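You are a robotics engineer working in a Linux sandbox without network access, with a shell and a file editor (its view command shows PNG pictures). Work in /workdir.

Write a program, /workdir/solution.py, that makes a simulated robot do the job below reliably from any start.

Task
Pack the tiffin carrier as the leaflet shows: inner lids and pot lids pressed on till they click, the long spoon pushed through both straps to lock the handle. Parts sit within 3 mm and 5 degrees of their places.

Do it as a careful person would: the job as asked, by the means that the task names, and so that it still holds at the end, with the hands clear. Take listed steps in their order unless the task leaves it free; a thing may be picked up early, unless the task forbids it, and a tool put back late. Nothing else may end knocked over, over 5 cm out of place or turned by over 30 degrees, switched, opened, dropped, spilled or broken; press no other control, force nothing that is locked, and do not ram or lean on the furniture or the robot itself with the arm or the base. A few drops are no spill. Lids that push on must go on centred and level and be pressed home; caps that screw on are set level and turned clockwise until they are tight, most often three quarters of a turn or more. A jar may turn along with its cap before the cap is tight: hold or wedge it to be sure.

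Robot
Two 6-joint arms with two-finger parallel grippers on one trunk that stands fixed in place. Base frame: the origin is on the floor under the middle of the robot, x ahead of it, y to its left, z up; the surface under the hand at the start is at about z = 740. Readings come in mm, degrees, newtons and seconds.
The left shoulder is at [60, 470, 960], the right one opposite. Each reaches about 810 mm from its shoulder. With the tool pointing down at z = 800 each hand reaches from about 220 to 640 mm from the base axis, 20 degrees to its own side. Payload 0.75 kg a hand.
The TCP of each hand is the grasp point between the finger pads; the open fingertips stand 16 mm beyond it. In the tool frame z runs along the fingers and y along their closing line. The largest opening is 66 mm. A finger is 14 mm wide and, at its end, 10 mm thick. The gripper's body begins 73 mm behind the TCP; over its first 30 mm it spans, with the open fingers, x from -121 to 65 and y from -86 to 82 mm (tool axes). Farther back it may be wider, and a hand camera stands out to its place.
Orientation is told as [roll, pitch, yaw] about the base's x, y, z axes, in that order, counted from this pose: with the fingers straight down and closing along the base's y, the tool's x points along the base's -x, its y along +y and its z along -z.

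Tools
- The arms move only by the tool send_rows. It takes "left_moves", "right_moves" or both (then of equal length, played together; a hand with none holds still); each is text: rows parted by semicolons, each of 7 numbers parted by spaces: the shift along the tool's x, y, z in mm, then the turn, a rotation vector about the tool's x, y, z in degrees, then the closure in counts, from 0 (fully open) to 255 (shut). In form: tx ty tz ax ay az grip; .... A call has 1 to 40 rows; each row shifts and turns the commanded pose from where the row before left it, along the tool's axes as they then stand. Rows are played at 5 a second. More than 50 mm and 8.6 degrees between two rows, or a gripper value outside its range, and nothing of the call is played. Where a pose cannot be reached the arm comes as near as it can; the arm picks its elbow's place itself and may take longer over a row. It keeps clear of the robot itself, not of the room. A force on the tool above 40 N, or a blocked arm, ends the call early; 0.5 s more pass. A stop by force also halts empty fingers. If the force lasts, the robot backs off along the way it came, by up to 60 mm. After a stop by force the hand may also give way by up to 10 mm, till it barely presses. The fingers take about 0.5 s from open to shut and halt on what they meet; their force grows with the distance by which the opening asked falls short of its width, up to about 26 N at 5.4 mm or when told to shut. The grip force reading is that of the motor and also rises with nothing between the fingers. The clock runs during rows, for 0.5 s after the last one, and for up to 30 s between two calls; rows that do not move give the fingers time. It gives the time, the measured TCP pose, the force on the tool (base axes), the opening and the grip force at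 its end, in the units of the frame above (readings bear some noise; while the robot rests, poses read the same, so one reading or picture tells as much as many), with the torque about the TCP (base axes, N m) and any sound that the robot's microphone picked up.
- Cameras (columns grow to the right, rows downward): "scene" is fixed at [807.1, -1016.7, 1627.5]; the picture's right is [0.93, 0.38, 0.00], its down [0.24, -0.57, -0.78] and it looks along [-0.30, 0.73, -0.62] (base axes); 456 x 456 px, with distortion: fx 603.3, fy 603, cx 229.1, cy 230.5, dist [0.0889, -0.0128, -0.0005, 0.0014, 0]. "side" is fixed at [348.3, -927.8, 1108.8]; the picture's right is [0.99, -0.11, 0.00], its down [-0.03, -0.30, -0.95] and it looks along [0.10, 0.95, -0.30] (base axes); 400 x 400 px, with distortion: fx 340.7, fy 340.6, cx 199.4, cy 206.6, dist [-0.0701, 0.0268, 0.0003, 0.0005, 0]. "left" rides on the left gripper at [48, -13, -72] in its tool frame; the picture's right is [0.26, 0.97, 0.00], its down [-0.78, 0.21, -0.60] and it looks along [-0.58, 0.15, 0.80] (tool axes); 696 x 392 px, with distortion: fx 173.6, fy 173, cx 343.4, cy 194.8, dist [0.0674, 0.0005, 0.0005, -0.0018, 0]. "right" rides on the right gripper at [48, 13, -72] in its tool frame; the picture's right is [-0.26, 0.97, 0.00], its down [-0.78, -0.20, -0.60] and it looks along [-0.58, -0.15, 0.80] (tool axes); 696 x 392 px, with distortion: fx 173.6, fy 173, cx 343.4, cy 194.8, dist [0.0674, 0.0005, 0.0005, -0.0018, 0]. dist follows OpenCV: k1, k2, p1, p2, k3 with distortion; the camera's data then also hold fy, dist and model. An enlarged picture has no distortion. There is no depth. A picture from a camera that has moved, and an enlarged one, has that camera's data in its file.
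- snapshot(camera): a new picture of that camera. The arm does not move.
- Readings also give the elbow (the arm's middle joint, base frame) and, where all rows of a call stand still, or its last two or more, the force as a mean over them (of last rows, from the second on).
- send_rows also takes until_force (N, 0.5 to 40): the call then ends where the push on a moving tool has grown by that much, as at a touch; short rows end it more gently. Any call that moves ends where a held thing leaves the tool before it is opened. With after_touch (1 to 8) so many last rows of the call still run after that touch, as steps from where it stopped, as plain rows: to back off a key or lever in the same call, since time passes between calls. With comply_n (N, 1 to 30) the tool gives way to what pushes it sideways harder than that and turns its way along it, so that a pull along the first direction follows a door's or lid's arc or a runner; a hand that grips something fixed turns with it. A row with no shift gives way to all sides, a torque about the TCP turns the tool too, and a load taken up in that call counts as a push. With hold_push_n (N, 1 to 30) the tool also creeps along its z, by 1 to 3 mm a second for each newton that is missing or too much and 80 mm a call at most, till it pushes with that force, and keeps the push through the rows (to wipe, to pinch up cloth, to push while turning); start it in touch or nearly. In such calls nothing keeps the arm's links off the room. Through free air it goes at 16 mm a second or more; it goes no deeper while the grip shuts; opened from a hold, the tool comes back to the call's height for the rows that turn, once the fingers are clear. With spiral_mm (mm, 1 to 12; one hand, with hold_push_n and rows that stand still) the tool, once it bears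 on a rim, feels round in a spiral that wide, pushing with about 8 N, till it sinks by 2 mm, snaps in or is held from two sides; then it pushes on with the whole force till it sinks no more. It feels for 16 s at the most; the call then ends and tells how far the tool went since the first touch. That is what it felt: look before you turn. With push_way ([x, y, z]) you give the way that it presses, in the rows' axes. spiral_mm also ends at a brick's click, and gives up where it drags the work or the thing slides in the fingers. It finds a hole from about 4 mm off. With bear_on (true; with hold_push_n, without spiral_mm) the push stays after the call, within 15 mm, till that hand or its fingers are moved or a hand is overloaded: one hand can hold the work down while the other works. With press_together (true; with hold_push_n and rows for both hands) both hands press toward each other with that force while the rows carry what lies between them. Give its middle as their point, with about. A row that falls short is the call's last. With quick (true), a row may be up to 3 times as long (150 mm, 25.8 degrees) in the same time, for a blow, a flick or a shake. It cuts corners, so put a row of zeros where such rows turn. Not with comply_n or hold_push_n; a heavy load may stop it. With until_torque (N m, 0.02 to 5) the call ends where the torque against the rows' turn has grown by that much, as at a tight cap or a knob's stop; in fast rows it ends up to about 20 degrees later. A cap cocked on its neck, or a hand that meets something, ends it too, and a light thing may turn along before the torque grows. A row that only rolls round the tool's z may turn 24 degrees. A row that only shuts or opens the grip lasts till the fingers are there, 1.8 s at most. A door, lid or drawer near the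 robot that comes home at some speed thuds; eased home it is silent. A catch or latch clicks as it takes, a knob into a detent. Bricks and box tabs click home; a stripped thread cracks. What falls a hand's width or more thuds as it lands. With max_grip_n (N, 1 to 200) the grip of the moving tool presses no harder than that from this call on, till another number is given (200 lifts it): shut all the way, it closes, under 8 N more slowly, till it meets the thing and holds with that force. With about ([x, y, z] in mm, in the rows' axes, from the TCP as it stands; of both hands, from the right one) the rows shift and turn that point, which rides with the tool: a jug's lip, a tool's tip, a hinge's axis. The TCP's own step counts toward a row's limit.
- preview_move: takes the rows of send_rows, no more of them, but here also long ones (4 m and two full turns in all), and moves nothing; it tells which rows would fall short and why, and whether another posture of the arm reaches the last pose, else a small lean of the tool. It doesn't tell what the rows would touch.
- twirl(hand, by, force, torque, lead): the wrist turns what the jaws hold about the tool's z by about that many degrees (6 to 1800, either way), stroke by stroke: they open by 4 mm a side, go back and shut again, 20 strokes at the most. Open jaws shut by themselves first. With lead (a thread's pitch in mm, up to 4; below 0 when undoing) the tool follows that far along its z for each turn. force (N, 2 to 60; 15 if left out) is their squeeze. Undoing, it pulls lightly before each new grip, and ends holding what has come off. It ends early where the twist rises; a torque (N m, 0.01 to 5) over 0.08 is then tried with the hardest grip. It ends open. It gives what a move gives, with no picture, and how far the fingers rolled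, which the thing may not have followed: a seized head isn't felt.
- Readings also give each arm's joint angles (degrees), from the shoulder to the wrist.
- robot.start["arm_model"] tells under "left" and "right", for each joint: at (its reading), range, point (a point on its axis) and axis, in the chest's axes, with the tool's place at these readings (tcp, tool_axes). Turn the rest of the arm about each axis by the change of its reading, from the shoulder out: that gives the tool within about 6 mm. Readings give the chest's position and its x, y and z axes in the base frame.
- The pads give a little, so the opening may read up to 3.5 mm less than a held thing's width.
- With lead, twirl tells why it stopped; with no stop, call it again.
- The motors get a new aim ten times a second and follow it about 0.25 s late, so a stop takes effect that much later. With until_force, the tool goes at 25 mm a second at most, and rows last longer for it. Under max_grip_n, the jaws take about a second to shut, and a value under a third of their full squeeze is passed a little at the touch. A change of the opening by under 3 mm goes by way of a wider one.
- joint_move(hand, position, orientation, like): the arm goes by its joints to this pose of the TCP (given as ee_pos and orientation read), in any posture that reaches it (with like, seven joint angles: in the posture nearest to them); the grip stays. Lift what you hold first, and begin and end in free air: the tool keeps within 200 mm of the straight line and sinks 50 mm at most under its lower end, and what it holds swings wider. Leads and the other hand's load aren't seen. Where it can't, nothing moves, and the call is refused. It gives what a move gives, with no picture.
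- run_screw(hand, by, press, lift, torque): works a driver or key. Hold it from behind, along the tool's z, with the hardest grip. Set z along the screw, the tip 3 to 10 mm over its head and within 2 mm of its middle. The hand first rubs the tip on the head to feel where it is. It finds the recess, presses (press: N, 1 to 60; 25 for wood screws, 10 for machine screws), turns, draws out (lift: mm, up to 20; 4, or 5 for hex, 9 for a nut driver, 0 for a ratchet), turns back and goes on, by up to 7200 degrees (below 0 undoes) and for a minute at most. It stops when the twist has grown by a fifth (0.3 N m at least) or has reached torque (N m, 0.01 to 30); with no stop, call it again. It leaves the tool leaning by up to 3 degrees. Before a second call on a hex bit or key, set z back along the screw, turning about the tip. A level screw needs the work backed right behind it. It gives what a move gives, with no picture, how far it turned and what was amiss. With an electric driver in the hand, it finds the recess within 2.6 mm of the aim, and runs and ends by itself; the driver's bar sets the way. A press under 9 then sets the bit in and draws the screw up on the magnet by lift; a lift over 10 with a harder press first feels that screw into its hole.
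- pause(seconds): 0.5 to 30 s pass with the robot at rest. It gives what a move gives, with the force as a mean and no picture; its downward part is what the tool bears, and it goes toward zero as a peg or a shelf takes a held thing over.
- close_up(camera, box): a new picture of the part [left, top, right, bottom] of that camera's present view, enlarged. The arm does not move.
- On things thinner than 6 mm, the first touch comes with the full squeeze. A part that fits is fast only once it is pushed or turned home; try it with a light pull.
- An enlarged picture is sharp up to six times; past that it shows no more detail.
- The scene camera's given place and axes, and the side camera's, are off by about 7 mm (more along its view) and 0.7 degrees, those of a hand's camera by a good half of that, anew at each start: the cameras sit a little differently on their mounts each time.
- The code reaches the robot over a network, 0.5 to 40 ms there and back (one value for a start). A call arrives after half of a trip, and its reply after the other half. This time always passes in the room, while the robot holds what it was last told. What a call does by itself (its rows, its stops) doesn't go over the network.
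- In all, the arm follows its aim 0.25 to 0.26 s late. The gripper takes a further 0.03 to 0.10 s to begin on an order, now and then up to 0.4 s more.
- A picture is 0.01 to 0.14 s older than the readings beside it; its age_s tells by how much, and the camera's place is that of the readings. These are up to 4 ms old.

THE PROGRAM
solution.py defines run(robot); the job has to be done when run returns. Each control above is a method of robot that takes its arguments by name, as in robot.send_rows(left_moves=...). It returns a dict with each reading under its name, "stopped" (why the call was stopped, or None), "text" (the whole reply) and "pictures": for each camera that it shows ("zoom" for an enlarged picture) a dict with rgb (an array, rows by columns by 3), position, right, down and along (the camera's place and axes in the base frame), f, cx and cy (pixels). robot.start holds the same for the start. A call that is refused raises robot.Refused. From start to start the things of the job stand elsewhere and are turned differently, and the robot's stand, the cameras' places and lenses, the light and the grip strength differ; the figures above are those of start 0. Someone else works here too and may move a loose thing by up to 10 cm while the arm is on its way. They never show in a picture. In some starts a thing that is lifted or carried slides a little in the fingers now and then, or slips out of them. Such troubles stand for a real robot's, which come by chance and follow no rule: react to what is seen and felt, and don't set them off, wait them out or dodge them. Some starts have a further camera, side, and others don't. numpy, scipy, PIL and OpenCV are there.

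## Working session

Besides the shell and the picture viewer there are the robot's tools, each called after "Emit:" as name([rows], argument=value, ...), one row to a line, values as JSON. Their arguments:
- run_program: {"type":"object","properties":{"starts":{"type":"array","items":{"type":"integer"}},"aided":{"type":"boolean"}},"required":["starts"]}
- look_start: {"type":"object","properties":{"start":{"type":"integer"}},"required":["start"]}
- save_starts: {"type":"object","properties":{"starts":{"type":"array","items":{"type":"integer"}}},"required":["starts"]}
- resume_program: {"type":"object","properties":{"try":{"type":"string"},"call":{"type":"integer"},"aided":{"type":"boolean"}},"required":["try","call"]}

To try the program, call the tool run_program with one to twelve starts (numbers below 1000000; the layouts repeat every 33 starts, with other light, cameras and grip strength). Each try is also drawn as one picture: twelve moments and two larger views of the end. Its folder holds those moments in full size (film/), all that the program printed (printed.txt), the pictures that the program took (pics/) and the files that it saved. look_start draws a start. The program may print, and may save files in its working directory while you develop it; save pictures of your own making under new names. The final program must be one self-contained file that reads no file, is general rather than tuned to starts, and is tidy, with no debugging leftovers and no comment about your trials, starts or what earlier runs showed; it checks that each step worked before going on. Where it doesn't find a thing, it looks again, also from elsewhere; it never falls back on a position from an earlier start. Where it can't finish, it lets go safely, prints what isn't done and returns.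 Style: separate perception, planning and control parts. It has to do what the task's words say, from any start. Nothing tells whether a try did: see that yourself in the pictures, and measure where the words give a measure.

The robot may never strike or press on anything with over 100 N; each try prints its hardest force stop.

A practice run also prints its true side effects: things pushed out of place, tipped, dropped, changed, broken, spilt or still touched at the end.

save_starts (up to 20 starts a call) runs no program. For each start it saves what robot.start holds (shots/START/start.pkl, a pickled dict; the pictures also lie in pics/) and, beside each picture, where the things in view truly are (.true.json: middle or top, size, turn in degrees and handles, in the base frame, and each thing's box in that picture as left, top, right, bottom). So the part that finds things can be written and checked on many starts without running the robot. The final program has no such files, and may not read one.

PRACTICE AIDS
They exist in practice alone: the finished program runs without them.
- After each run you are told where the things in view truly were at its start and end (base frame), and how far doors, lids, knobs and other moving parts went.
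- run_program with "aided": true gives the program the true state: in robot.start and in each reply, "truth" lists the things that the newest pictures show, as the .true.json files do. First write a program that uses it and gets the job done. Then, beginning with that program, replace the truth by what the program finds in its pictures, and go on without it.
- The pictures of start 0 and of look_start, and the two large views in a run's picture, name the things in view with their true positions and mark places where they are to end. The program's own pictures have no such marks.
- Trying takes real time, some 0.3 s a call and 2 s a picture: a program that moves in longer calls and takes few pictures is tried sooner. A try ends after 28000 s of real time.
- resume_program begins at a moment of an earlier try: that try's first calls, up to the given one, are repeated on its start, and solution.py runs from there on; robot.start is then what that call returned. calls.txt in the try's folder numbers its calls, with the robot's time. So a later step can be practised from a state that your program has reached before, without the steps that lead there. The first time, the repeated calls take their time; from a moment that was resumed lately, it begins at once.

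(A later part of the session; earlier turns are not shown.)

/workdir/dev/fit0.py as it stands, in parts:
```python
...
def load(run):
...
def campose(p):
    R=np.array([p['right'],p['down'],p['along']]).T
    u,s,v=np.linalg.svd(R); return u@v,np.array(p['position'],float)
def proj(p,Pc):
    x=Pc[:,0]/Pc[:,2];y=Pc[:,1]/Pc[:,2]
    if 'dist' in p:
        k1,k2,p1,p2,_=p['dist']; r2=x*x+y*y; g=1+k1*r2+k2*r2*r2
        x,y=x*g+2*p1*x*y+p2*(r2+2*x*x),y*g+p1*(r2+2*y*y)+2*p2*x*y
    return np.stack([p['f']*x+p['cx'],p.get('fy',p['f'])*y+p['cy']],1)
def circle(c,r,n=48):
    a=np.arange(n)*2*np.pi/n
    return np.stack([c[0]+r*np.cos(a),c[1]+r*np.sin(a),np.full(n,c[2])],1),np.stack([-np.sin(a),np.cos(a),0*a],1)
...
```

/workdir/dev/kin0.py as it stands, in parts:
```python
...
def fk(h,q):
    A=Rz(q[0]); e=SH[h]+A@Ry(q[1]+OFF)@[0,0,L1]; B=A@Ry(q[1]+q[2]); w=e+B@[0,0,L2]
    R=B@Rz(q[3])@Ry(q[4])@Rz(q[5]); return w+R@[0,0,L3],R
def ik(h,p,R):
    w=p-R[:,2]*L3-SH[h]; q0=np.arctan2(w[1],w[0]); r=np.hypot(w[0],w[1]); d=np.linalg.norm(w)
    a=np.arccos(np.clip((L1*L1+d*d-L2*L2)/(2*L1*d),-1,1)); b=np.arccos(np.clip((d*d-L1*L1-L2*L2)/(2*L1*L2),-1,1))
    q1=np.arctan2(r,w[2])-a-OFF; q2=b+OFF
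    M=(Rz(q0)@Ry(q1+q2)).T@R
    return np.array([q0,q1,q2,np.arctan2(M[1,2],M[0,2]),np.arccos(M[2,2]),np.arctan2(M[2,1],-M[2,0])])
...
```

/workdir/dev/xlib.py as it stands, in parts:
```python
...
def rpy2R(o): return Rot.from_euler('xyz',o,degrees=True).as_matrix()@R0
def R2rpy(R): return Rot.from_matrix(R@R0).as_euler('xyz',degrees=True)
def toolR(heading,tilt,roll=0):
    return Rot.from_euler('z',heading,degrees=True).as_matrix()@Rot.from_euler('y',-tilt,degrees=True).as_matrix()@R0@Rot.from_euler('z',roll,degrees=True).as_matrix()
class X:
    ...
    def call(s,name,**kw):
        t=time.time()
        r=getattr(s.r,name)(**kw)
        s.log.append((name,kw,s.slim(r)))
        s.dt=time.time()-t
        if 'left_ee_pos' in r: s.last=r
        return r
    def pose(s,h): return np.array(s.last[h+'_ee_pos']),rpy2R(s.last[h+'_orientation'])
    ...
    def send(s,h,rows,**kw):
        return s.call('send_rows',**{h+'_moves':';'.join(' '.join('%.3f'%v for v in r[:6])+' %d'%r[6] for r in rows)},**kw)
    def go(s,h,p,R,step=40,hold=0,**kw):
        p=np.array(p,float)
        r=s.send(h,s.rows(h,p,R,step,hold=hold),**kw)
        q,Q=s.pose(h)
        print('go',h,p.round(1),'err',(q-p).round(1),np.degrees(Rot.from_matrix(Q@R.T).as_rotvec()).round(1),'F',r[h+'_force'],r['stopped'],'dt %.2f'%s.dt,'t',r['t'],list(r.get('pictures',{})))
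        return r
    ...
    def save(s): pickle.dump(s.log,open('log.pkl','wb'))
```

```bash
cd /workdir; cat > dev/fric2.py <<'E'
import sys; sys.path.insert(0,'/workdir/dev')
from fric import *
def sim(log,h,x,mode):
    r=log[0][2]; pm=np.array(r[h+'_ee_pos']);Rm=rpy2R(r[h+'_orientation'])
    p=pm+x[:3]; R=Rot.from_rotvec(x[3:6],degrees=True).as_matrix()@Rm; band=np.radians(np.abs(x[6:12])); q=ik(h,pm,Rm); out=[]
    for n,kw,r in log[1:]:
        if h+'_moves' in kw and n=='send_rows':
            if mode==2: p,R=pm,Rm
            if mode==3: p=pm+(p-pm)*0; R=R
            for row in kw[h+'_moves'].split(';'):
                v=np.array(row.split(),float); p=p+R@v[:3]; R=R@Rot.from_rotvec(v[3:6],degrees=True).as_matrix()
                qc=ik(h,p,R); q=np.clip(q,qc-band,qc+band)
            pm=np.array(r[h+'_ee_pos']);Rm=rpy2R(r[h+'_orientation']); qm=ik(h,pm,Rm)
            out.append(np.degrees(qm-q)); q=qm
    return np.array(out)
if __name__=='__main__':
  for run,hs in (('runs/004_start0',['right']),('runs/006_start0',['right','left']),('runs/006_start6',['right','left']),('runs/006_start17',['right','left'])):
    log=pickle.load(open(run+'/log.pkl','rb'))
    for h in hs:
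        for mode in (1,2):
            s=least_squares(lambda x:sim(log,h,x,mode).ravel(),np.r_[np.zeros(6),np.full(6,.3)],loss='soft_l1',f_scale=.1,diff_step=1e-3,max_nfev=25)
            print(run[5:],h,mode,s.x.round(2),'rms',np.sqrt((sim(log,h,s.x,mode)**2).mean(0)).round(2))
E
python3 dev/fric2.py 2>/dev/null
```

```text
004_start0 right 1 [ 0.92  0.01 -2.96 -0.35  0.61  0.1   0.19  0.86  0.43 -0.08  0.16  0.24] rms [0.06 0.07 0.13 0.05 0.11 0.08]
004_start0 right 2 [ 0.    0.    0.    0.    0.    0.   -0.01  0.34  0.36  0.24  0.54 -0.01] rms [0.05 0.1  0.22 0.05 0.17 0.09]
006_start0 right 1 [-0.73 -0.01  0.77  0.09 -0.29 -0.05  0.12  0.22  0.34 -0.17  0.25  0.15] rms [0.17 0.38 0.2  0.23 0.26 0.25]
006_start0 right 2 [ 0.    0.    0.   -0.    0.   -0.36 -0.    0.38  0.44  0.    0.31  0.07] rms [0.2  0.55 0.29 0.38 0.32 0.38]
006_start0 left 1 [ 0.48 -1.43  0.37 -0.47 -0.02  0.2  -0.08  0.63  0.46  0.    0.29  0.  ] rms [0.17 0.28 0.3  0.2  0.37 0.35]
006_start0 left 2 [ 0.   -0.    0.   -0.    0.   -0.    0.    0.6   0.47  0.    0.39  0.  ] rms [0.44 0.58 0.57 0.47 0.52 0.59]
006_start6 right 1 [ 0.01  0.75  1.12  0.14  0.06 -0.07 -0.07  0.33  0.45 -0.11  0.25  0.03] rms [0.14 0.42 0.33 0.21 0.32 0.23]
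006_start6 right 2 [ 0.   -0.    0.    0.    0.    0.   -0.03  0.62  0.39  0.    0.3   0.01] rms [0.19 0.72 0.5  0.45 0.39 0.4 ]
006_start6 left 1 [-0.61 -0.18  0.83 -0.33  0.03 -0.    0.17  0.46  0.34  0.17  0.13 -0.21] rms [0.16 0.31 0.23 0.2  0.26 0.25]
006_start6 left 2 [ 0.   -0.    0.   -0.32  0.    0.   -0.06  0.78  0.3  -0.    0.37  0.09] rms [0.23 0.78 0.61 0.29 0.28 0.38]
006_start17 right 1 [ 1.83  0.65  0.38  0.49  0.   -0.11  0.17  0.62  0.54  0.11 -0.   -0.14] rms [0.22 0.43 0.46 0.21 0.45 0.32]
006_start17 right 2 [ 0.   -0.    0.   -0.    0.    0.    0.    0.96  0.42 -0.    0.36 -0.  ] rms [0.31 0.89 0.76 0.48 0.44 0.56]
006_start17 left 1 [ 0.49 -0.63 -0.5  -0.31 -0.09  0.09  0.16  0.48  0.4   0.11  0.13  0.18] rms [0.2  0.26 0.2  0.16 0.4  0.28]
006_start17 left 2 [ 0.    0.    0.   -0.    0.    0.   -0.    0.42  0.3  -0.    0.44  0.07] rms [0.28 0.67 0.47 0.62 0.45 0.76]
```

```bash
cd /workdir; cat > dev/e5.py <<'E'
def run(robot):
    x=X(robot); h='right'
    x.go('left',[280,330,1090],toolR(-20,0))
    x.go(h,[300,-250,1090],toolR(30,10))
    p=np.array([400,-130,1070.]);R=toolR(30,35)
    r=x.call('joint_move',hand=h,position=p.tolist(),orientation=R2rpy(R).tolist()); print(r['text'][:0],x.dt,r['t'])
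    q0=ik(h,p,R); st={'q':q0.copy()}; rec=[]
    def read(tag):
        rec.append((tag,np.degrees(st['q']),np.degrees(ik(h,*x.pose(h))),x.last['t'],x.last[h+'_force'],x.last[h+'_ft_torque']))
    def step(ds,tag):
        rows=[]
        for d in ds:
            a,A=fk(h,st['q']); st['q']=st['q']+np.radians(d); b,B=fk(h,st['q'])
            rows.append([*(A.T@(b-a)),*Rot.from_matrix(A.T@B).as_rotvec(degrees=True),0])
        x.send(h,rows); read(tag)
    def pause(t):
        x.call('pause',seconds=t); read('pause')
    read('jm'); pause(.5); pause(1); pause(3)
    s=np.array([1,1,-1,1,1,1.])
    for d in [.25]*8+[-.25]*14+[.25]*12: step([s*d],'ramp')
    pause(.5); pause(2)
    rng=np.random.default_rng(0)
    for k in range(40):
        tgt=np.degrees(q0)+rng.normal(0,1,6)*np.array([.6,1.2,.9,.8,.8,.8])*(1 if k<25 else 2.)
        d=tgt-np.degrees(st['q']); n=1 if k<15 else 3
        step([d/n]*n,'rand%d'%n)
        if k%4==0: pause(.5)
    for k in range(4):
        a=np.array([.3,1.2,.6,.3,.4,.3]); seq=[a*f for f in (1.3,-1.1,.9,-.7,.5,-.3,0)]
        d=rng.normal(0,.6,6); ds=[]
        for u,v in zip([-d]+seq[:-1],seq): ds+=[v-u,v*0]
        step(ds,'dither')
    pickle.dump(rec,open('rec.pkl','wb')); x.save()
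E
(cat dev/xlib.py; sed -n '3,16p' dev/kin0.py; cat dev/e5.py) > solution.py
```

```text
(no output)
```

Emit:
run_program(starts=[0,6])

```text
start 0: the program ran to its end; ended at 101 s after 96 calls; force stops 0; side effects: none; picture: runs/008_start0/film.png
truly, at the start (base frame, mm): carrier frame middle [415.0, 20.0, 875.0], turned -90.0 degrees; rice tier middle [550.0, -140.0, 777.0], turned -90.0 degrees; dal tier middle [585.0, 168.0, 777.0], turned 100.0 degrees; rasam tier middle [633.0, 373.0, 777.0], turned 9.0 degrees; empty tier middle [400.0, -140.0, 777.0], turned -90.0 degrees; spice powder pot middle [515.0, -255.0, 762.0], turned -90.0 degrees; cashew pot middle [528.0, -404.0, 762.0], turned 162.0 degrees; carrier lid middle [570.0, 20.0, 764.0], turned -90.0 degrees; carrier handle middle [335.0, -280.0, 777.0], turned -90.0 degrees; long spoon middle [312.0, 28.0, 768.0], turned -90.0 degrees; inner lid middle [400.0, 180.0, 758.0], turned -90.0 degrees; inner lid middle [430.0, 393.0, 758.0], turned -3.0 degrees; pot lid middle [377.0, -415.0, 758.0], turned -106.0 degrees; pot lid middle [425.0, -255.0, 760.0], turned -90.0 degrees; spoon rest middle [312.0, 45.0, 760.0], turned -90.0 degrees; blue board middle [460.0, 20.0, 745.0], turned -90.0 degrees
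truly, at the end (base frame, mm): carrier frame middle [415.0, 20.0, 875.0], turned -90.0 degrees; rice tier middle [550.0, -140.0, 777.0], turned -90.0 degrees; dal tier middle [585.0, 168.0, 777.0], turned 100.0 degrees; rasam tier middle [633.0, 373.0, 777.0], turned 9.0 degrees; empty tier middle [400.0, -140.0, 777.0], turned -90.0 degrees; spice powder pot middle [515.0, -255.0, 762.0], turned -90.0 degrees; cashew pot middle [528.0, -404.0, 762.0], turned 162.0 degrees; carrier lid middle [570.0, 20.0, 764.0], turned -90.0 degrees; carrier handle middle [335.0, -280.0, 777.0], turned -90.0 degrees; long spoon middle [312.0, 28.0, 768.0], turned -90.0 degrees; inner lid middle [400.0, 180.0, 758.0], turned -90.0 degrees; inner lid middle [430.0, 393.0, 758.0], turned -3.0 degrees; pot lid middle [377.0, -415.0, 758.0], turned -106.0 degrees; pot lid middle [425.0, -255.0, 760.0], turned -90.0 degrees; blue board middle [460.0, 20.0, 745.0], turned -90.0 degrees; spoon rest middle [312.0, 45.0, 760.0], turned -90.0 degrees
go left [ 280.  330. 1090.] err [ 3.2 -1.5  0.4] [-0.5 -0.   0.2] F [1.5, -1.0, 0.9] None dt 2.13 t 1.8 []
go right [ 300. -250. 1090.] err [ 1.  -0.7 -0.2] [-0.1  0.2 -0.3] F [2.5, 3.0, 2.3] None dt 1.55 t 3.1 []
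 1.156385898590088 4.4

start 6: the program ran to its end; ended at 102 s after 96 calls; force stops 0; side effects: none; picture: runs/008_start6/film.png
truly, at the start (base frame, mm): carrier frame middle [465.0, 70.0, 875.0], turned -90.0 degrees; rice tier middle [600.0, -90.0, 777.0], turned -90.0 degrees; dal tier middle [668.0, 228.0, 777.0], turned 94.0 degrees; rasam tier middle [568.0, 373.0, 777.0], turned 95.0 degrees; empty tier middle [450.0, -90.0, 777.0], turned -90.0 degrees; spice powder pot middle [596.0, -209.0, 762.0], turned -163.0 degrees; cashew pot middle [625.0, -312.0, 762.0], turned 25.0 degrees; carrier lid middle [616.0, 90.0, 764.0], turned -91.0 degrees; carrier handle middle [385.0, -230.0, 777.0], turned -90.0 degrees; long spoon middle [362.0, 78.0, 768.0], turned -90.0 degrees; inner lid middle [450.0, 230.0, 758.0], turned -90.0 degrees; inner lid middle [364.0, 426.0, 758.0], turned -60.0 degrees; pot lid middle [477.0, -326.0, 760.0], turned 139.0 degrees; pot lid middle [475.0, -205.0, 760.0], turned -90.0 degrees; spoon rest middle [362.0, 95.0, 760.0], turned -90.0 degrees; blue board middle [510.0, 70.0, 745.0], turned -90.0 degrees
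truly, at the end (base frame, mm): carrier frame middle [465.0, 70.0, 875.0], turned -90.0 degrees; rice tier middle [600.0, -90.0, 777.0], turned -90.0 degrees; dal tier middle [668.0, 228.0, 777.0], turned 94.0 degrees; rasam tier middle [568.0, 373.0, 777.0], turned 95.0 degrees; empty tier middle [450.0, -90.0, 777.0], turned -90.0 degrees; spice powder pot middle [596.0, -209.0, 762.0], turned -163.0 degrees; cashew pot middle [625.0, -312.0, 762.0], turned 25.0 degrees; carrier lid middle [616.0, 90.0, 764.0], turned -91.0 degrees; carrier handle middle [385.0, -230.0, 777.0], turned -90.0 degrees; long spoon middle [362.0, 78.0, 768.0], turned -90.0 degrees; inner lid middle [450.0, 230.0, 758.0], turned -90.0 degrees; inner lid middle [364.0, 426.0, 758.0], turned -60.0 degrees; pot lid middle [477.0, -326.0, 760.0], turned 139.0 degrees; pot lid middle [475.0, -205.0, 760.0], turned -90.0 degrees; spoon rest middle [362.0, 95.0, 760.0], turned -90.0 degrees; blue board middle [510.0, 70.0, 745.0], turned -90.0 degrees
go left [ 280.  330. 1090.] err [ 2.2 -2.1 -0.7] [-0.5 -0.2  0.2] F [2.6, -1.1, 1.1] None dt 1.80 t 1.8 []
go right [ 300. -250. 1090.] err [1.3 1.2 0.3] [-0.1  0.5 -0.2] F [2.3, 1.7, 0.1] None dt 1.45 t 3.1 []
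 1.1962857246398926 4.5
```

```bash
cd /workdir; python3 - <<'E'
import pickle,numpy as np
np.set_printoptions(suppress=True,linewidth=200,formatter={'float':lambda v:'%5.2f'%v})
A=pickle.load(open('runs/008_start0/rec.pkl','rb'));B=pickle.load(open('runs/008_start6/rec.pkl','rb'))
for k,(a,b) in enumerate(zip(A,B)):
    if k<40 and k%2 and k>4: continue
    if 60<k<78: continue
    print('%-6s'%a[0],'dc',(a[1]-A[k-1][1])[:3],'lead',a[1]-a[2],(b[1]-b[2]))
E
```

```text
jm     dc [ 0.82  0.66  2.80] lead [ 0.17 -0.17 -0.96 -0.74 -0.54  0.54] [ 0.10 -0.25 -0.98 -0.40 -0.33  0.18]
pause  dc [ 0.00  0.00  0.00] lead [ 0.13 -0.21 -0.93 -0.17 -0.29  0.16] [ 0.09 -0.31 -0.89 -0.35 -0.28  0.14]
pause  dc [ 0.00  0.00  0.00] lead [ 0.13 -0.26 -0.82 -0.18 -0.36  0.18] [ 0.06 -0.31 -0.85 -0.17 -0.27  0.02]
pause  dc [ 0.00  0.00  0.00] lead [ 0.13 -0.26 -0.73 -0.26 -0.30  0.24] [ 0.09 -0.32 -0.76 -0.27 -0.21  0.12]
ramp   dc [ 0.25  0.25 -0.25] lead [ 0.10 -0.10 -0.95  0.18 -0.06  0.14] [ 0.06 -0.23 -0.91 -0.10  0.02 -0.00]
ramp   dc [ 0.25  0.25 -0.25] lead [ 0.30 -0.32 -0.93 -0.17  0.07  0.35] [ 0.04 -0.13 -0.97  0.12  0.36 -0.01]
ramp   dc [ 0.25  0.25 -0.25] lead [ 0.16 -0.24 -0.96  0.07 -0.04  0.30] [-0.03 -0.17 -0.92  0.21  0.02  0.17]
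ramp   dc [ 0.25  0.25 -0.25] lead [ 0.18 -0.32 -0.95  0.02  0.01  0.09] [ 0.15 -0.15 -1.02 -0.15  0.19  0.27]
ramp   dc [-0.25 -0.25  0.25] lead [-0.10 -0.35 -0.90 -0.04  0.02 -0.11] [-0.08 -0.45 -0.67 -0.50 -0.15  0.19]
ramp   dc [-0.25 -0.25  0.25] lead [-0.17 -0.86 -0.37 -0.20 -0.32 -0.26] [-0.06 -0.90 -0.57 -0.35  0.09  0.14]
ramp   dc [-0.25 -0.25  0.25] lead [-0.24 -1.38 -0.09 -0.01 -0.30 -0.33] [-0.22 -1.35 -0.22 -0.07 -0.30 -0.12]
ramp   dc [-0.25 -0.25  0.25] lead [-0.24 -1.46 -0.18 -0.24 -0.19 -0.51] [-0.23 -1.63 -0.04 -0.03 -0.45 -0.30]
ramp   dc [-0.25 -0.25  0.25] lead [-0.23 -1.43 -0.13 -0.28 -0.28 -0.26] [-0.29 -1.71  0.07  0.06 -0.53 -0.44]
ramp   dc [-0.25 -0.25  0.25] lead [-0.29 -1.71  0.27 -0.14 -0.67 -0.51] [-0.18 -1.48 -0.18 -0.16 -0.10  0.04]
ramp   dc [-0.25 -0.25  0.25] lead [-0.17 -1.54  0.05 -0.59 -0.56  0.11] [-0.09 -1.60 -0.01 -0.16 -0.47 -0.04]
ramp   dc [ 0.25  0.25 -0.25] lead [ 0.11 -1.43 -0.10 -0.10 -0.12  0.09] [ 0.13 -1.16 -0.44 -0.13  0.18  0.26]
ramp   dc [ 0.25  0.25 -0.25] lead [-0.00 -0.89 -0.63  0.02  0.13  0.09] [ 0.09 -0.63 -0.97  0.08  0.21  0.28]
ramp   dc [ 0.25  0.25 -0.25] lead [ 0.21 -0.38 -1.03 -0.01  0.15  0.38] [ 0.08 -0.37 -0.86  0.25 -0.03  0.23]
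ramp   dc [ 0.25  0.25 -0.25] lead [ 0.30 -0.01 -1.37 -0.13  0.39  0.59] [ 0.25 -0.30 -0.91 -0.11  0.21  0.41]
ramp   dc [ 0.25  0.25 -0.25] lead [ 0.01 -0.13 -0.99  0.27  0.11 -0.30] [ 0.11 -0.12 -1.08  0.09  0.04  0.39]
ramp   dc [ 0.25  0.25 -0.25] lead [ 0.12 -0.11 -0.98  0.25 -0.10  0.02] [ 0.10 -0.28 -0.99  0.28  0.30  0.12]
pause  dc [ 0.00  0.00  0.00] lead [ 0.09 -0.33 -0.79  0.19 -0.14 -0.06] [ 0.09 -0.12 -0.97  0.22  0.26  0.19]
rand1  dc [-1.42 -1.66  2.08] lead [ 0.13 -1.49 -0.08 -0.48 -0.26  0.30] [-0.07 -1.70  0.27 -0.20 -0.72 -0.09]
pause  dc [ 0.00  0.00  0.00] lead [ 0.12 -1.46 -0.11 -0.31 -0.31  0.27] [-0.06 -1.69  0.25 -0.20 -0.71 -0.08]
rand1  dc [ 0.71  1.30 -1.21] lead [ 0.10 -0.34 -0.62 -0.35 -0.54 -0.05] [ 0.15 -0.45 -0.86 -0.15 -0.03 -0.29]
rand1  dc [-2.18 -1.40 -0.49] lead [ 0.17 -1.70 -0.34 -0.44 -0.57  0.50] [ 0.12 -1.48 -1.27 -0.05  0.03  0.08]
rand1  dc [ 1.64  1.51  1.01] lead [ 0.12 -0.25  0.40  0.22 -0.40  0.35] [ 0.34 -0.15 -0.33 -0.13  0.05  0.38]
rand1  dc [ 0.30 -1.14 -0.55] lead [ 0.25 -1.42 -0.09 -0.56 -0.65  0.31] [ 0.43 -1.35 -0.78 -0.49 -0.24  0.38]
pause  dc [ 0.00  0.00  0.00] lead [ 0.17 -1.35 -0.17 -0.30 -0.52  0.25] [ 0.39 -1.32 -0.79 -0.30 -0.23  0.24]
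rand1  dc [-1.15 -0.36  0.53] lead [-0.18 -1.67  0.31  0.20 -0.17  0.18] [ 0.08 -1.43 -0.34 -0.04  0.13  0.22]
rand1  dc [ 0.21  0.10  0.85] lead [-0.08 -1.44 -0.09  0.54 -0.25 -0.27] [ 0.32 -1.27 -0.22  0.12 -0.12  0.24]
rand1  dc [ 1.20  1.09 -0.47] lead [-0.15 -0.45 -0.38  0.13 -0.01 -0.34] [ 0.15 -0.30 -0.69 -0.19  0.07 -0.01]
rand1  dc [ 0.27  0.64  0.08] lead [ 0.00 -0.05 -0.32 -0.09 -0.31 -0.58] [ 0.24 -0.27 -0.63 -0.24 -0.23  0.04]
pause  dc [ 0.00  0.00  0.00] lead [ 0.06 -0.09 -0.38 -0.22 -0.14 -0.30] [ 0.21 -0.30 -0.61 -0.17 -0.14 -0.04]
rand1  dc [-1.85 -1.10  0.07] lead [-0.14 -1.16 -0.40  0.05 -0.45 -0.06] [ 0.02 -1.42 -0.48  0.07 -0.10  0.08]
rand1  dc [ 0.51 -1.88  1.18] lead [ 0.27 -1.76  0.31 -0.42 -0.15  0.12] [ 0.19 -1.48 -0.25 -0.12  0.38  0.06]
rand1  dc [ 1.21  2.99 -1.00] lead [ 0.20 -0.03 -0.79 -0.45 -0.28  0.60] [-0.07 -0.15 -1.26  0.06 -0.01 -0.48]
rand1  dc [-0.35 -2.33  1.07] lead [-0.04 -1.49  0.01  0.05 -0.33  0.42] [-0.15 -1.75 -0.09  0.14 -0.01 -0.04]
pause  dc [ 0.00  0.00  0.00] lead [-0.03 -1.45 -0.08  0.06 -0.28  0.42] [-0.14 -1.66 -0.24  0.15  0.05 -0.06]
rand1  dc [-0.57  3.14 -1.47] lead [ 0.14  0.06 -1.29 -0.25  0.09  0.23] [-0.02 -0.59 -0.71 -0.15  0.11  0.02]
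rand1  dc [-0.80 -1.65  0.35] lead [ 0.04 -1.72 -0.67 -0.13 -0.32  0.62] [-0.00 -1.69 -0.25  0.03  0.03  0.41]
rand3  dc [ 0.59  1.13 -0.91] lead [ 0.03 -0.52 -1.01  0.01 -0.08 -0.09] [ 0.13 -0.51 -1.10  0.08  0.31 -0.33]
rand3  dc [ 0.27 -2.59 -0.82] lead [ 0.08 -1.64 -0.86 -0.19 -0.10  0.19] [ 0.05 -1.76 -0.53 -0.20 -0.33  0.06]
rand3  dc [-0.98 -2.14  3.76] lead [-0.19 -1.44 -0.18 -0.13  0.12 -0.09] [-0.33 -1.47 -0.13  0.16  0.11 -0.14]
rand3  dc [-0.33  5.84 -0.47] lead [-0.06  0.05 -0.62 -0.37 -0.11 -0.10] [-0.13 -0.18 -0.74 -0.20 -0.44 -0.15]
rand3  dc [ 1.88 -3.46 -1.14] lead [-0.06 -1.85 -0.67  0.42 -0.18 -0.31] [ 0.04 -1.52 -0.56  0.22 -0.45 -0.02]
pause  dc [ 0.00  0.00  0.00] lead [-0.07 -1.65 -0.64  0.27 -0.25 -0.26] [ 0.01 -1.48 -0.48  0.22 -0.46 -0.11]
rand3  dc [-1.87  1.53 -0.68] lead [-0.00 -0.25 -0.92 -0.46 -0.32  0.31] [ 0.06 -0.29 -0.80 -0.42 -0.32  0.43]
rand3  dc [ 1.53 -2.55  1.49] lead [ 0.18 -1.34 -0.34 -0.19  0.40  0.08] [ 0.04 -1.78  0.21  0.09 -0.41 -0.09]
rand3  dc [-0.80  6.69 -1.71] lead [-0.11 -0.16 -1.01  0.11 -0.04 -0.05] [-0.13 -0.16 -0.95  0.06 -0.18 -0.02]
rand3  dc [-0.17 -6.89 -0.14] lead [-0.17 -1.81 -0.37 -0.01 -0.49 -0.24] [-0.16 -1.64 -0.59  0.19 -0.41 -0.11]
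pause  dc [ 0.00  0.00  0.00] lead [-0.14 -1.75 -0.39 -0.10 -0.40 -0.16] [-0.15 -1.51 -0.54  0.16 -0.47 -0.14]
rand3  dc [-0.77  2.97  0.66] lead [-0.18 -0.21  0.08  0.04 -0.12  0.08] [ 0.04 -0.16 -0.21 -0.44  0.19  0.51]
rand3  dc [ 0.21 -4.04 -0.36] lead [ 0.06 -1.52 -0.35 -0.31 -0.10 -0.06] [ 0.03 -1.68 -0.50 -0.10 -0.53 -0.02]
rand3  dc [-0.94 -0.42 -1.92] lead [-0.24 -1.60 -0.60  0.16 -0.98 -0.45] [-0.30 -1.41 -0.79  0.13 -0.65 -0.47]
dither dc [ 0.78 -0.21  0.51] lead [-0.03 -0.97  0.03  0.06 -0.54 -0.02] [ 0.04 -0.62 -0.53 -0.15 -0.26  0.20]
dither dc [-0.23  1.53 -0.19] lead [ 0.08 -1.03 -0.08 -0.07 -0.23  0.18] [ 0.07 -0.83 -0.36 -0.07 -0.14  0.30]
dither dc [ 0.64 -0.55  0.48] lead [-0.07 -1.09  0.08  0.22 -0.54 -0.28] [-0.22 -0.95 -0.39  0.32 -0.34 -0.38]
dither dc [-0.50  1.41 -0.42] lead [-0.02 -1.02 -0.33  0.22 -0.31 -0.31] [ 0.06 -0.66 -0.31 -0.12 -0.38 -0.03]
```

```bash
cd /workdir
cat > dev/rect.py <<'E'
import sys; sys.path.insert(0,'/workdir/dev')
from kin0 import *
TH={'left':([1,-.4,-.3,-2.9,-1.1,-.9],[0,.7,0],[2.2,.1,-4.1],[-7.4,3.7,-3.8]),'right':([.1,.5,-.1,-.8,.3,-3.2],[-.4,-.4,-.1],[1.9,6.4,-2.7],[-1,-.6,.7])}
MO={'left':np.array([48,-13,-72.]),'right':np.array([48,13,-72.])}
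def truecam(p):
    R,t=campose(p); h=p['cam']
    if h not in TH: return R,t
    Rt=rpy2R(p['read'][h+'_orientation']); Rc=Rt.T@R; q=ik(h,t-Rt@MO[h],Rt); dq,w,dt,b=TH[h]
    p2,R2=fk(h,q+np.radians(dq))
    return R2@Rot.from_rotvec(w,degrees=True).as_matrix()@Rc,p2+R2@(MO[h]+dt)+b
def plane(p,O,U,V,ur,vr,s,cam=None,step=5,curves=()):
    R,t=cam or truecam(p); O,U,V=map(np.array,(O,U,V))
    u,v=np.meshgrid(np.arange(ur[0],ur[1],1/s),np.arange(vr[1],vr[0],-1/s))
    uv=proj(p,(O+u.reshape(-1,1)*U+v.reshape(-1,1)*V-t)@R).reshape(*u.shape,2).astype(np.float32)
    im=cv2.remap(np.ascontiguousarray(p['rgb'][...,::-1]),uv[...,0],uv[...,1],cv2.INTER_CUBIC); im=(255*(im/255.)**.7).astype(np.uint8)
    for a in np.arange(np.ceil(ur[0]/step)*step,ur[1],step):
        for b in np.arange(np.ceil(vr[0]/step)*step,vr[1],step):
            cv2.circle(im,(int(round((a-ur[0])*s)),int(round((vr[1]-b)*s))),1,(0,255,255) if a%(2*step)==0 and b%(2*step)==0 else (0,160,160),-1)
        if a%(2*step)==0: cv2.putText(im,'%d'%a,(int((a-ur[0])*s)-8,12),0,.4,(0,0,255),1)
    for b in np.arange(np.ceil(vr[0]/step/2)*step*2,vr[1],step*2): cv2.putText(im,'%d'%b,(0,int((vr[1]-b)*s)+4),0,.4,(0,0,255),1)
    N=np.cross(U,V)
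    for P in curves:
        d=P-t; X=t+d*(((O-t)@N)/(d@N))[:,None]-O
        for x in X: cv2.circle(im,(int(round((x@U-ur[0])*s)),int(round((vr[1]-x@V)*s))),1,(0,0,255),-1)
    return im
def profile(p,C,ur,vr,s,circles=(),cam=None):
    R,t=cam or truecam(p); C=np.array(C,float); d=C-t; d[2]=0; D=np.linalg.norm(d); d/=D
    print('dist %.0f height %.0f'%(D,t[2]-C[2]))
    return plane(p,C,[d[1],-d[0],0],[0,0,1],ur,vr,s,(R,t),curves=[circle(C+[0,0,z],r,int(20+r))[0] for r,z in circles])
def stack(rows,out='/tmp/m.png'):
    R=[]
    for r in rows:
        h=max(i.shape[0] for i in r); R.append(np.hstack([np.pad(i,((0,h-i.shape[0]+3),(0,3),(0,0))) for i in r]))
    w=max(i.shape[1] for i in R); cv2.imwrite(out,np.vstack([np.pad(i,((0,0),(0,w-i.shape[1]),(0,0))) for i in R]))
E
python3 - <<'E'
import sys; sys.path.insert(0,'dev')
from rect import *
log,P=load('runs/007_start0')
stack([[profile(P[1],[425,-255,750],(-30,30),(-8,26),11),profile(P[2],[515,-255,750],(-30,30),(-8,32),11)],
 [profile(P[12],[400,180,750],(-30,30),(-16,24),9),profile(P[15],[570,20,750],(-65,65),(-14,34),7)],
 [profile(P[6],[400,-140,750],(-70,70),(-16,70),5),profile(P[16],[415,20,750],(-70,70),(-16,24),6)]])
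E
```

```text
dist 121 height 29
dist 146 height 29
dist 149 height 28
dist 201 height 28
dist 175 height 28
dist 189 height 28
```

View /tmp/m.png

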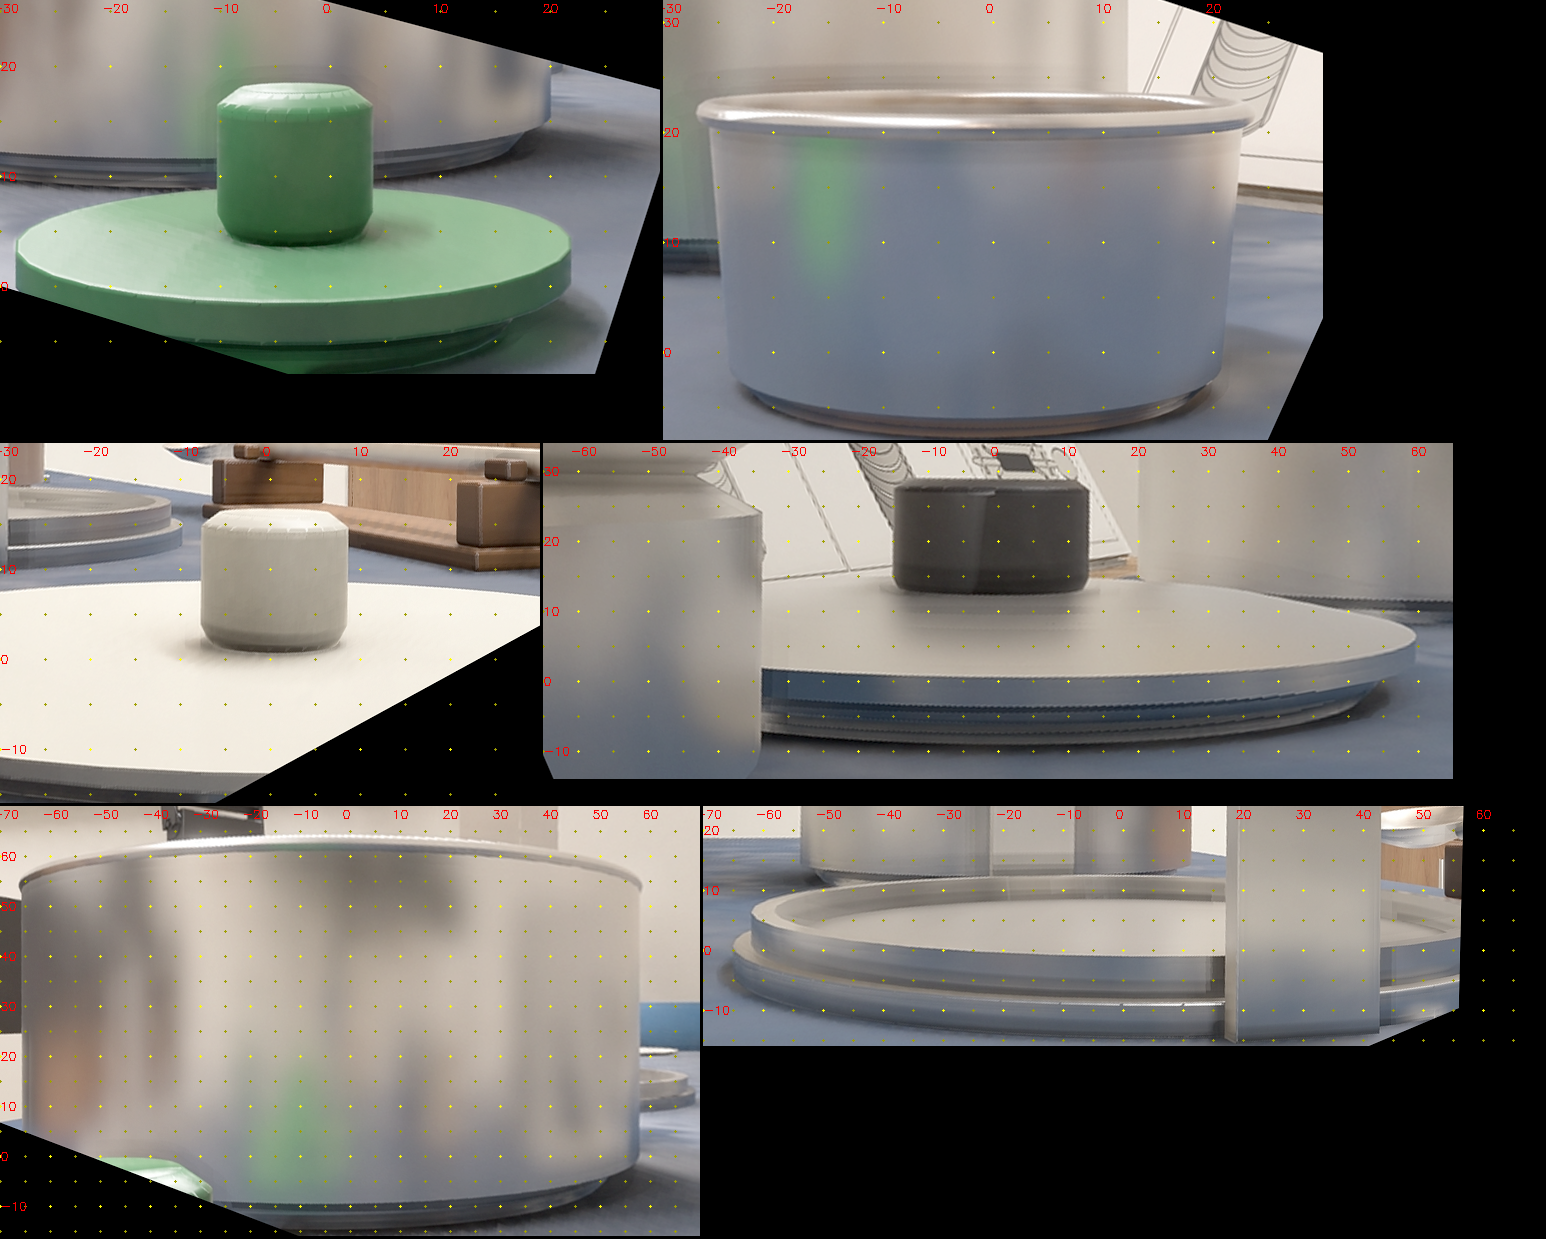

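```bash
cd /workdir; python3 - <<'E'
import sys; sys.path.insert(0,'dev')
from rect import *
log,P=load('runs/007_start0')
log,Q=load('runs/005_start0')
log,S=load('runs/005_start23')
print([(i,os.path.basename(p['file'])[:3]) for i,p in enumerate(Q)])
X=[0,-1,0];Y=[1,0,0]
stack([[plane(P[8],[335,-280,753],X,Y,(-80,80),(-30,25),6),plane(Q[9],[415,-41.5,750],[1,0,0],[0,0,1],(-15,15),(225,258),10,step=1)],
 [plane(P[21],[312,28,768],X,Y,(-108,-50),(-22,22),7),plane(P[22],[312,28,768],X,Y,(25,108),(-22,22),7),plane(Q[0],[415,-41.5,750],[1,0,0],[0,0,1],(-25,25),(215,265),6)],
 [profile(Q[7],[585,168,750],(-75,75),(-30,90),4.5),plane(S[6],[335,-280,750],X,[0,0,1],(-90,90),(-25,70),4.5)]])
E
```

```text
[(0, '003'), (1, '004'), (2, '005'), (3, '006'), (4, '007'), (5, '008'), (6, '009'), (7, '010'), (8, '013'), (9, '014'), (10, '015'), (11, '017'), (12, '018'), (13, '019'), (14, '020'), (15, '021'), (16, '023'), (17, '024'), (18, '025'), (19, '026'), (20, '027'), (21, '028'), (22, '031'), (23, '032'), (24, '033'), (25, '034'), (26, '036'), (27, '037'), (28, '038')]
dist 1121 height 359
```

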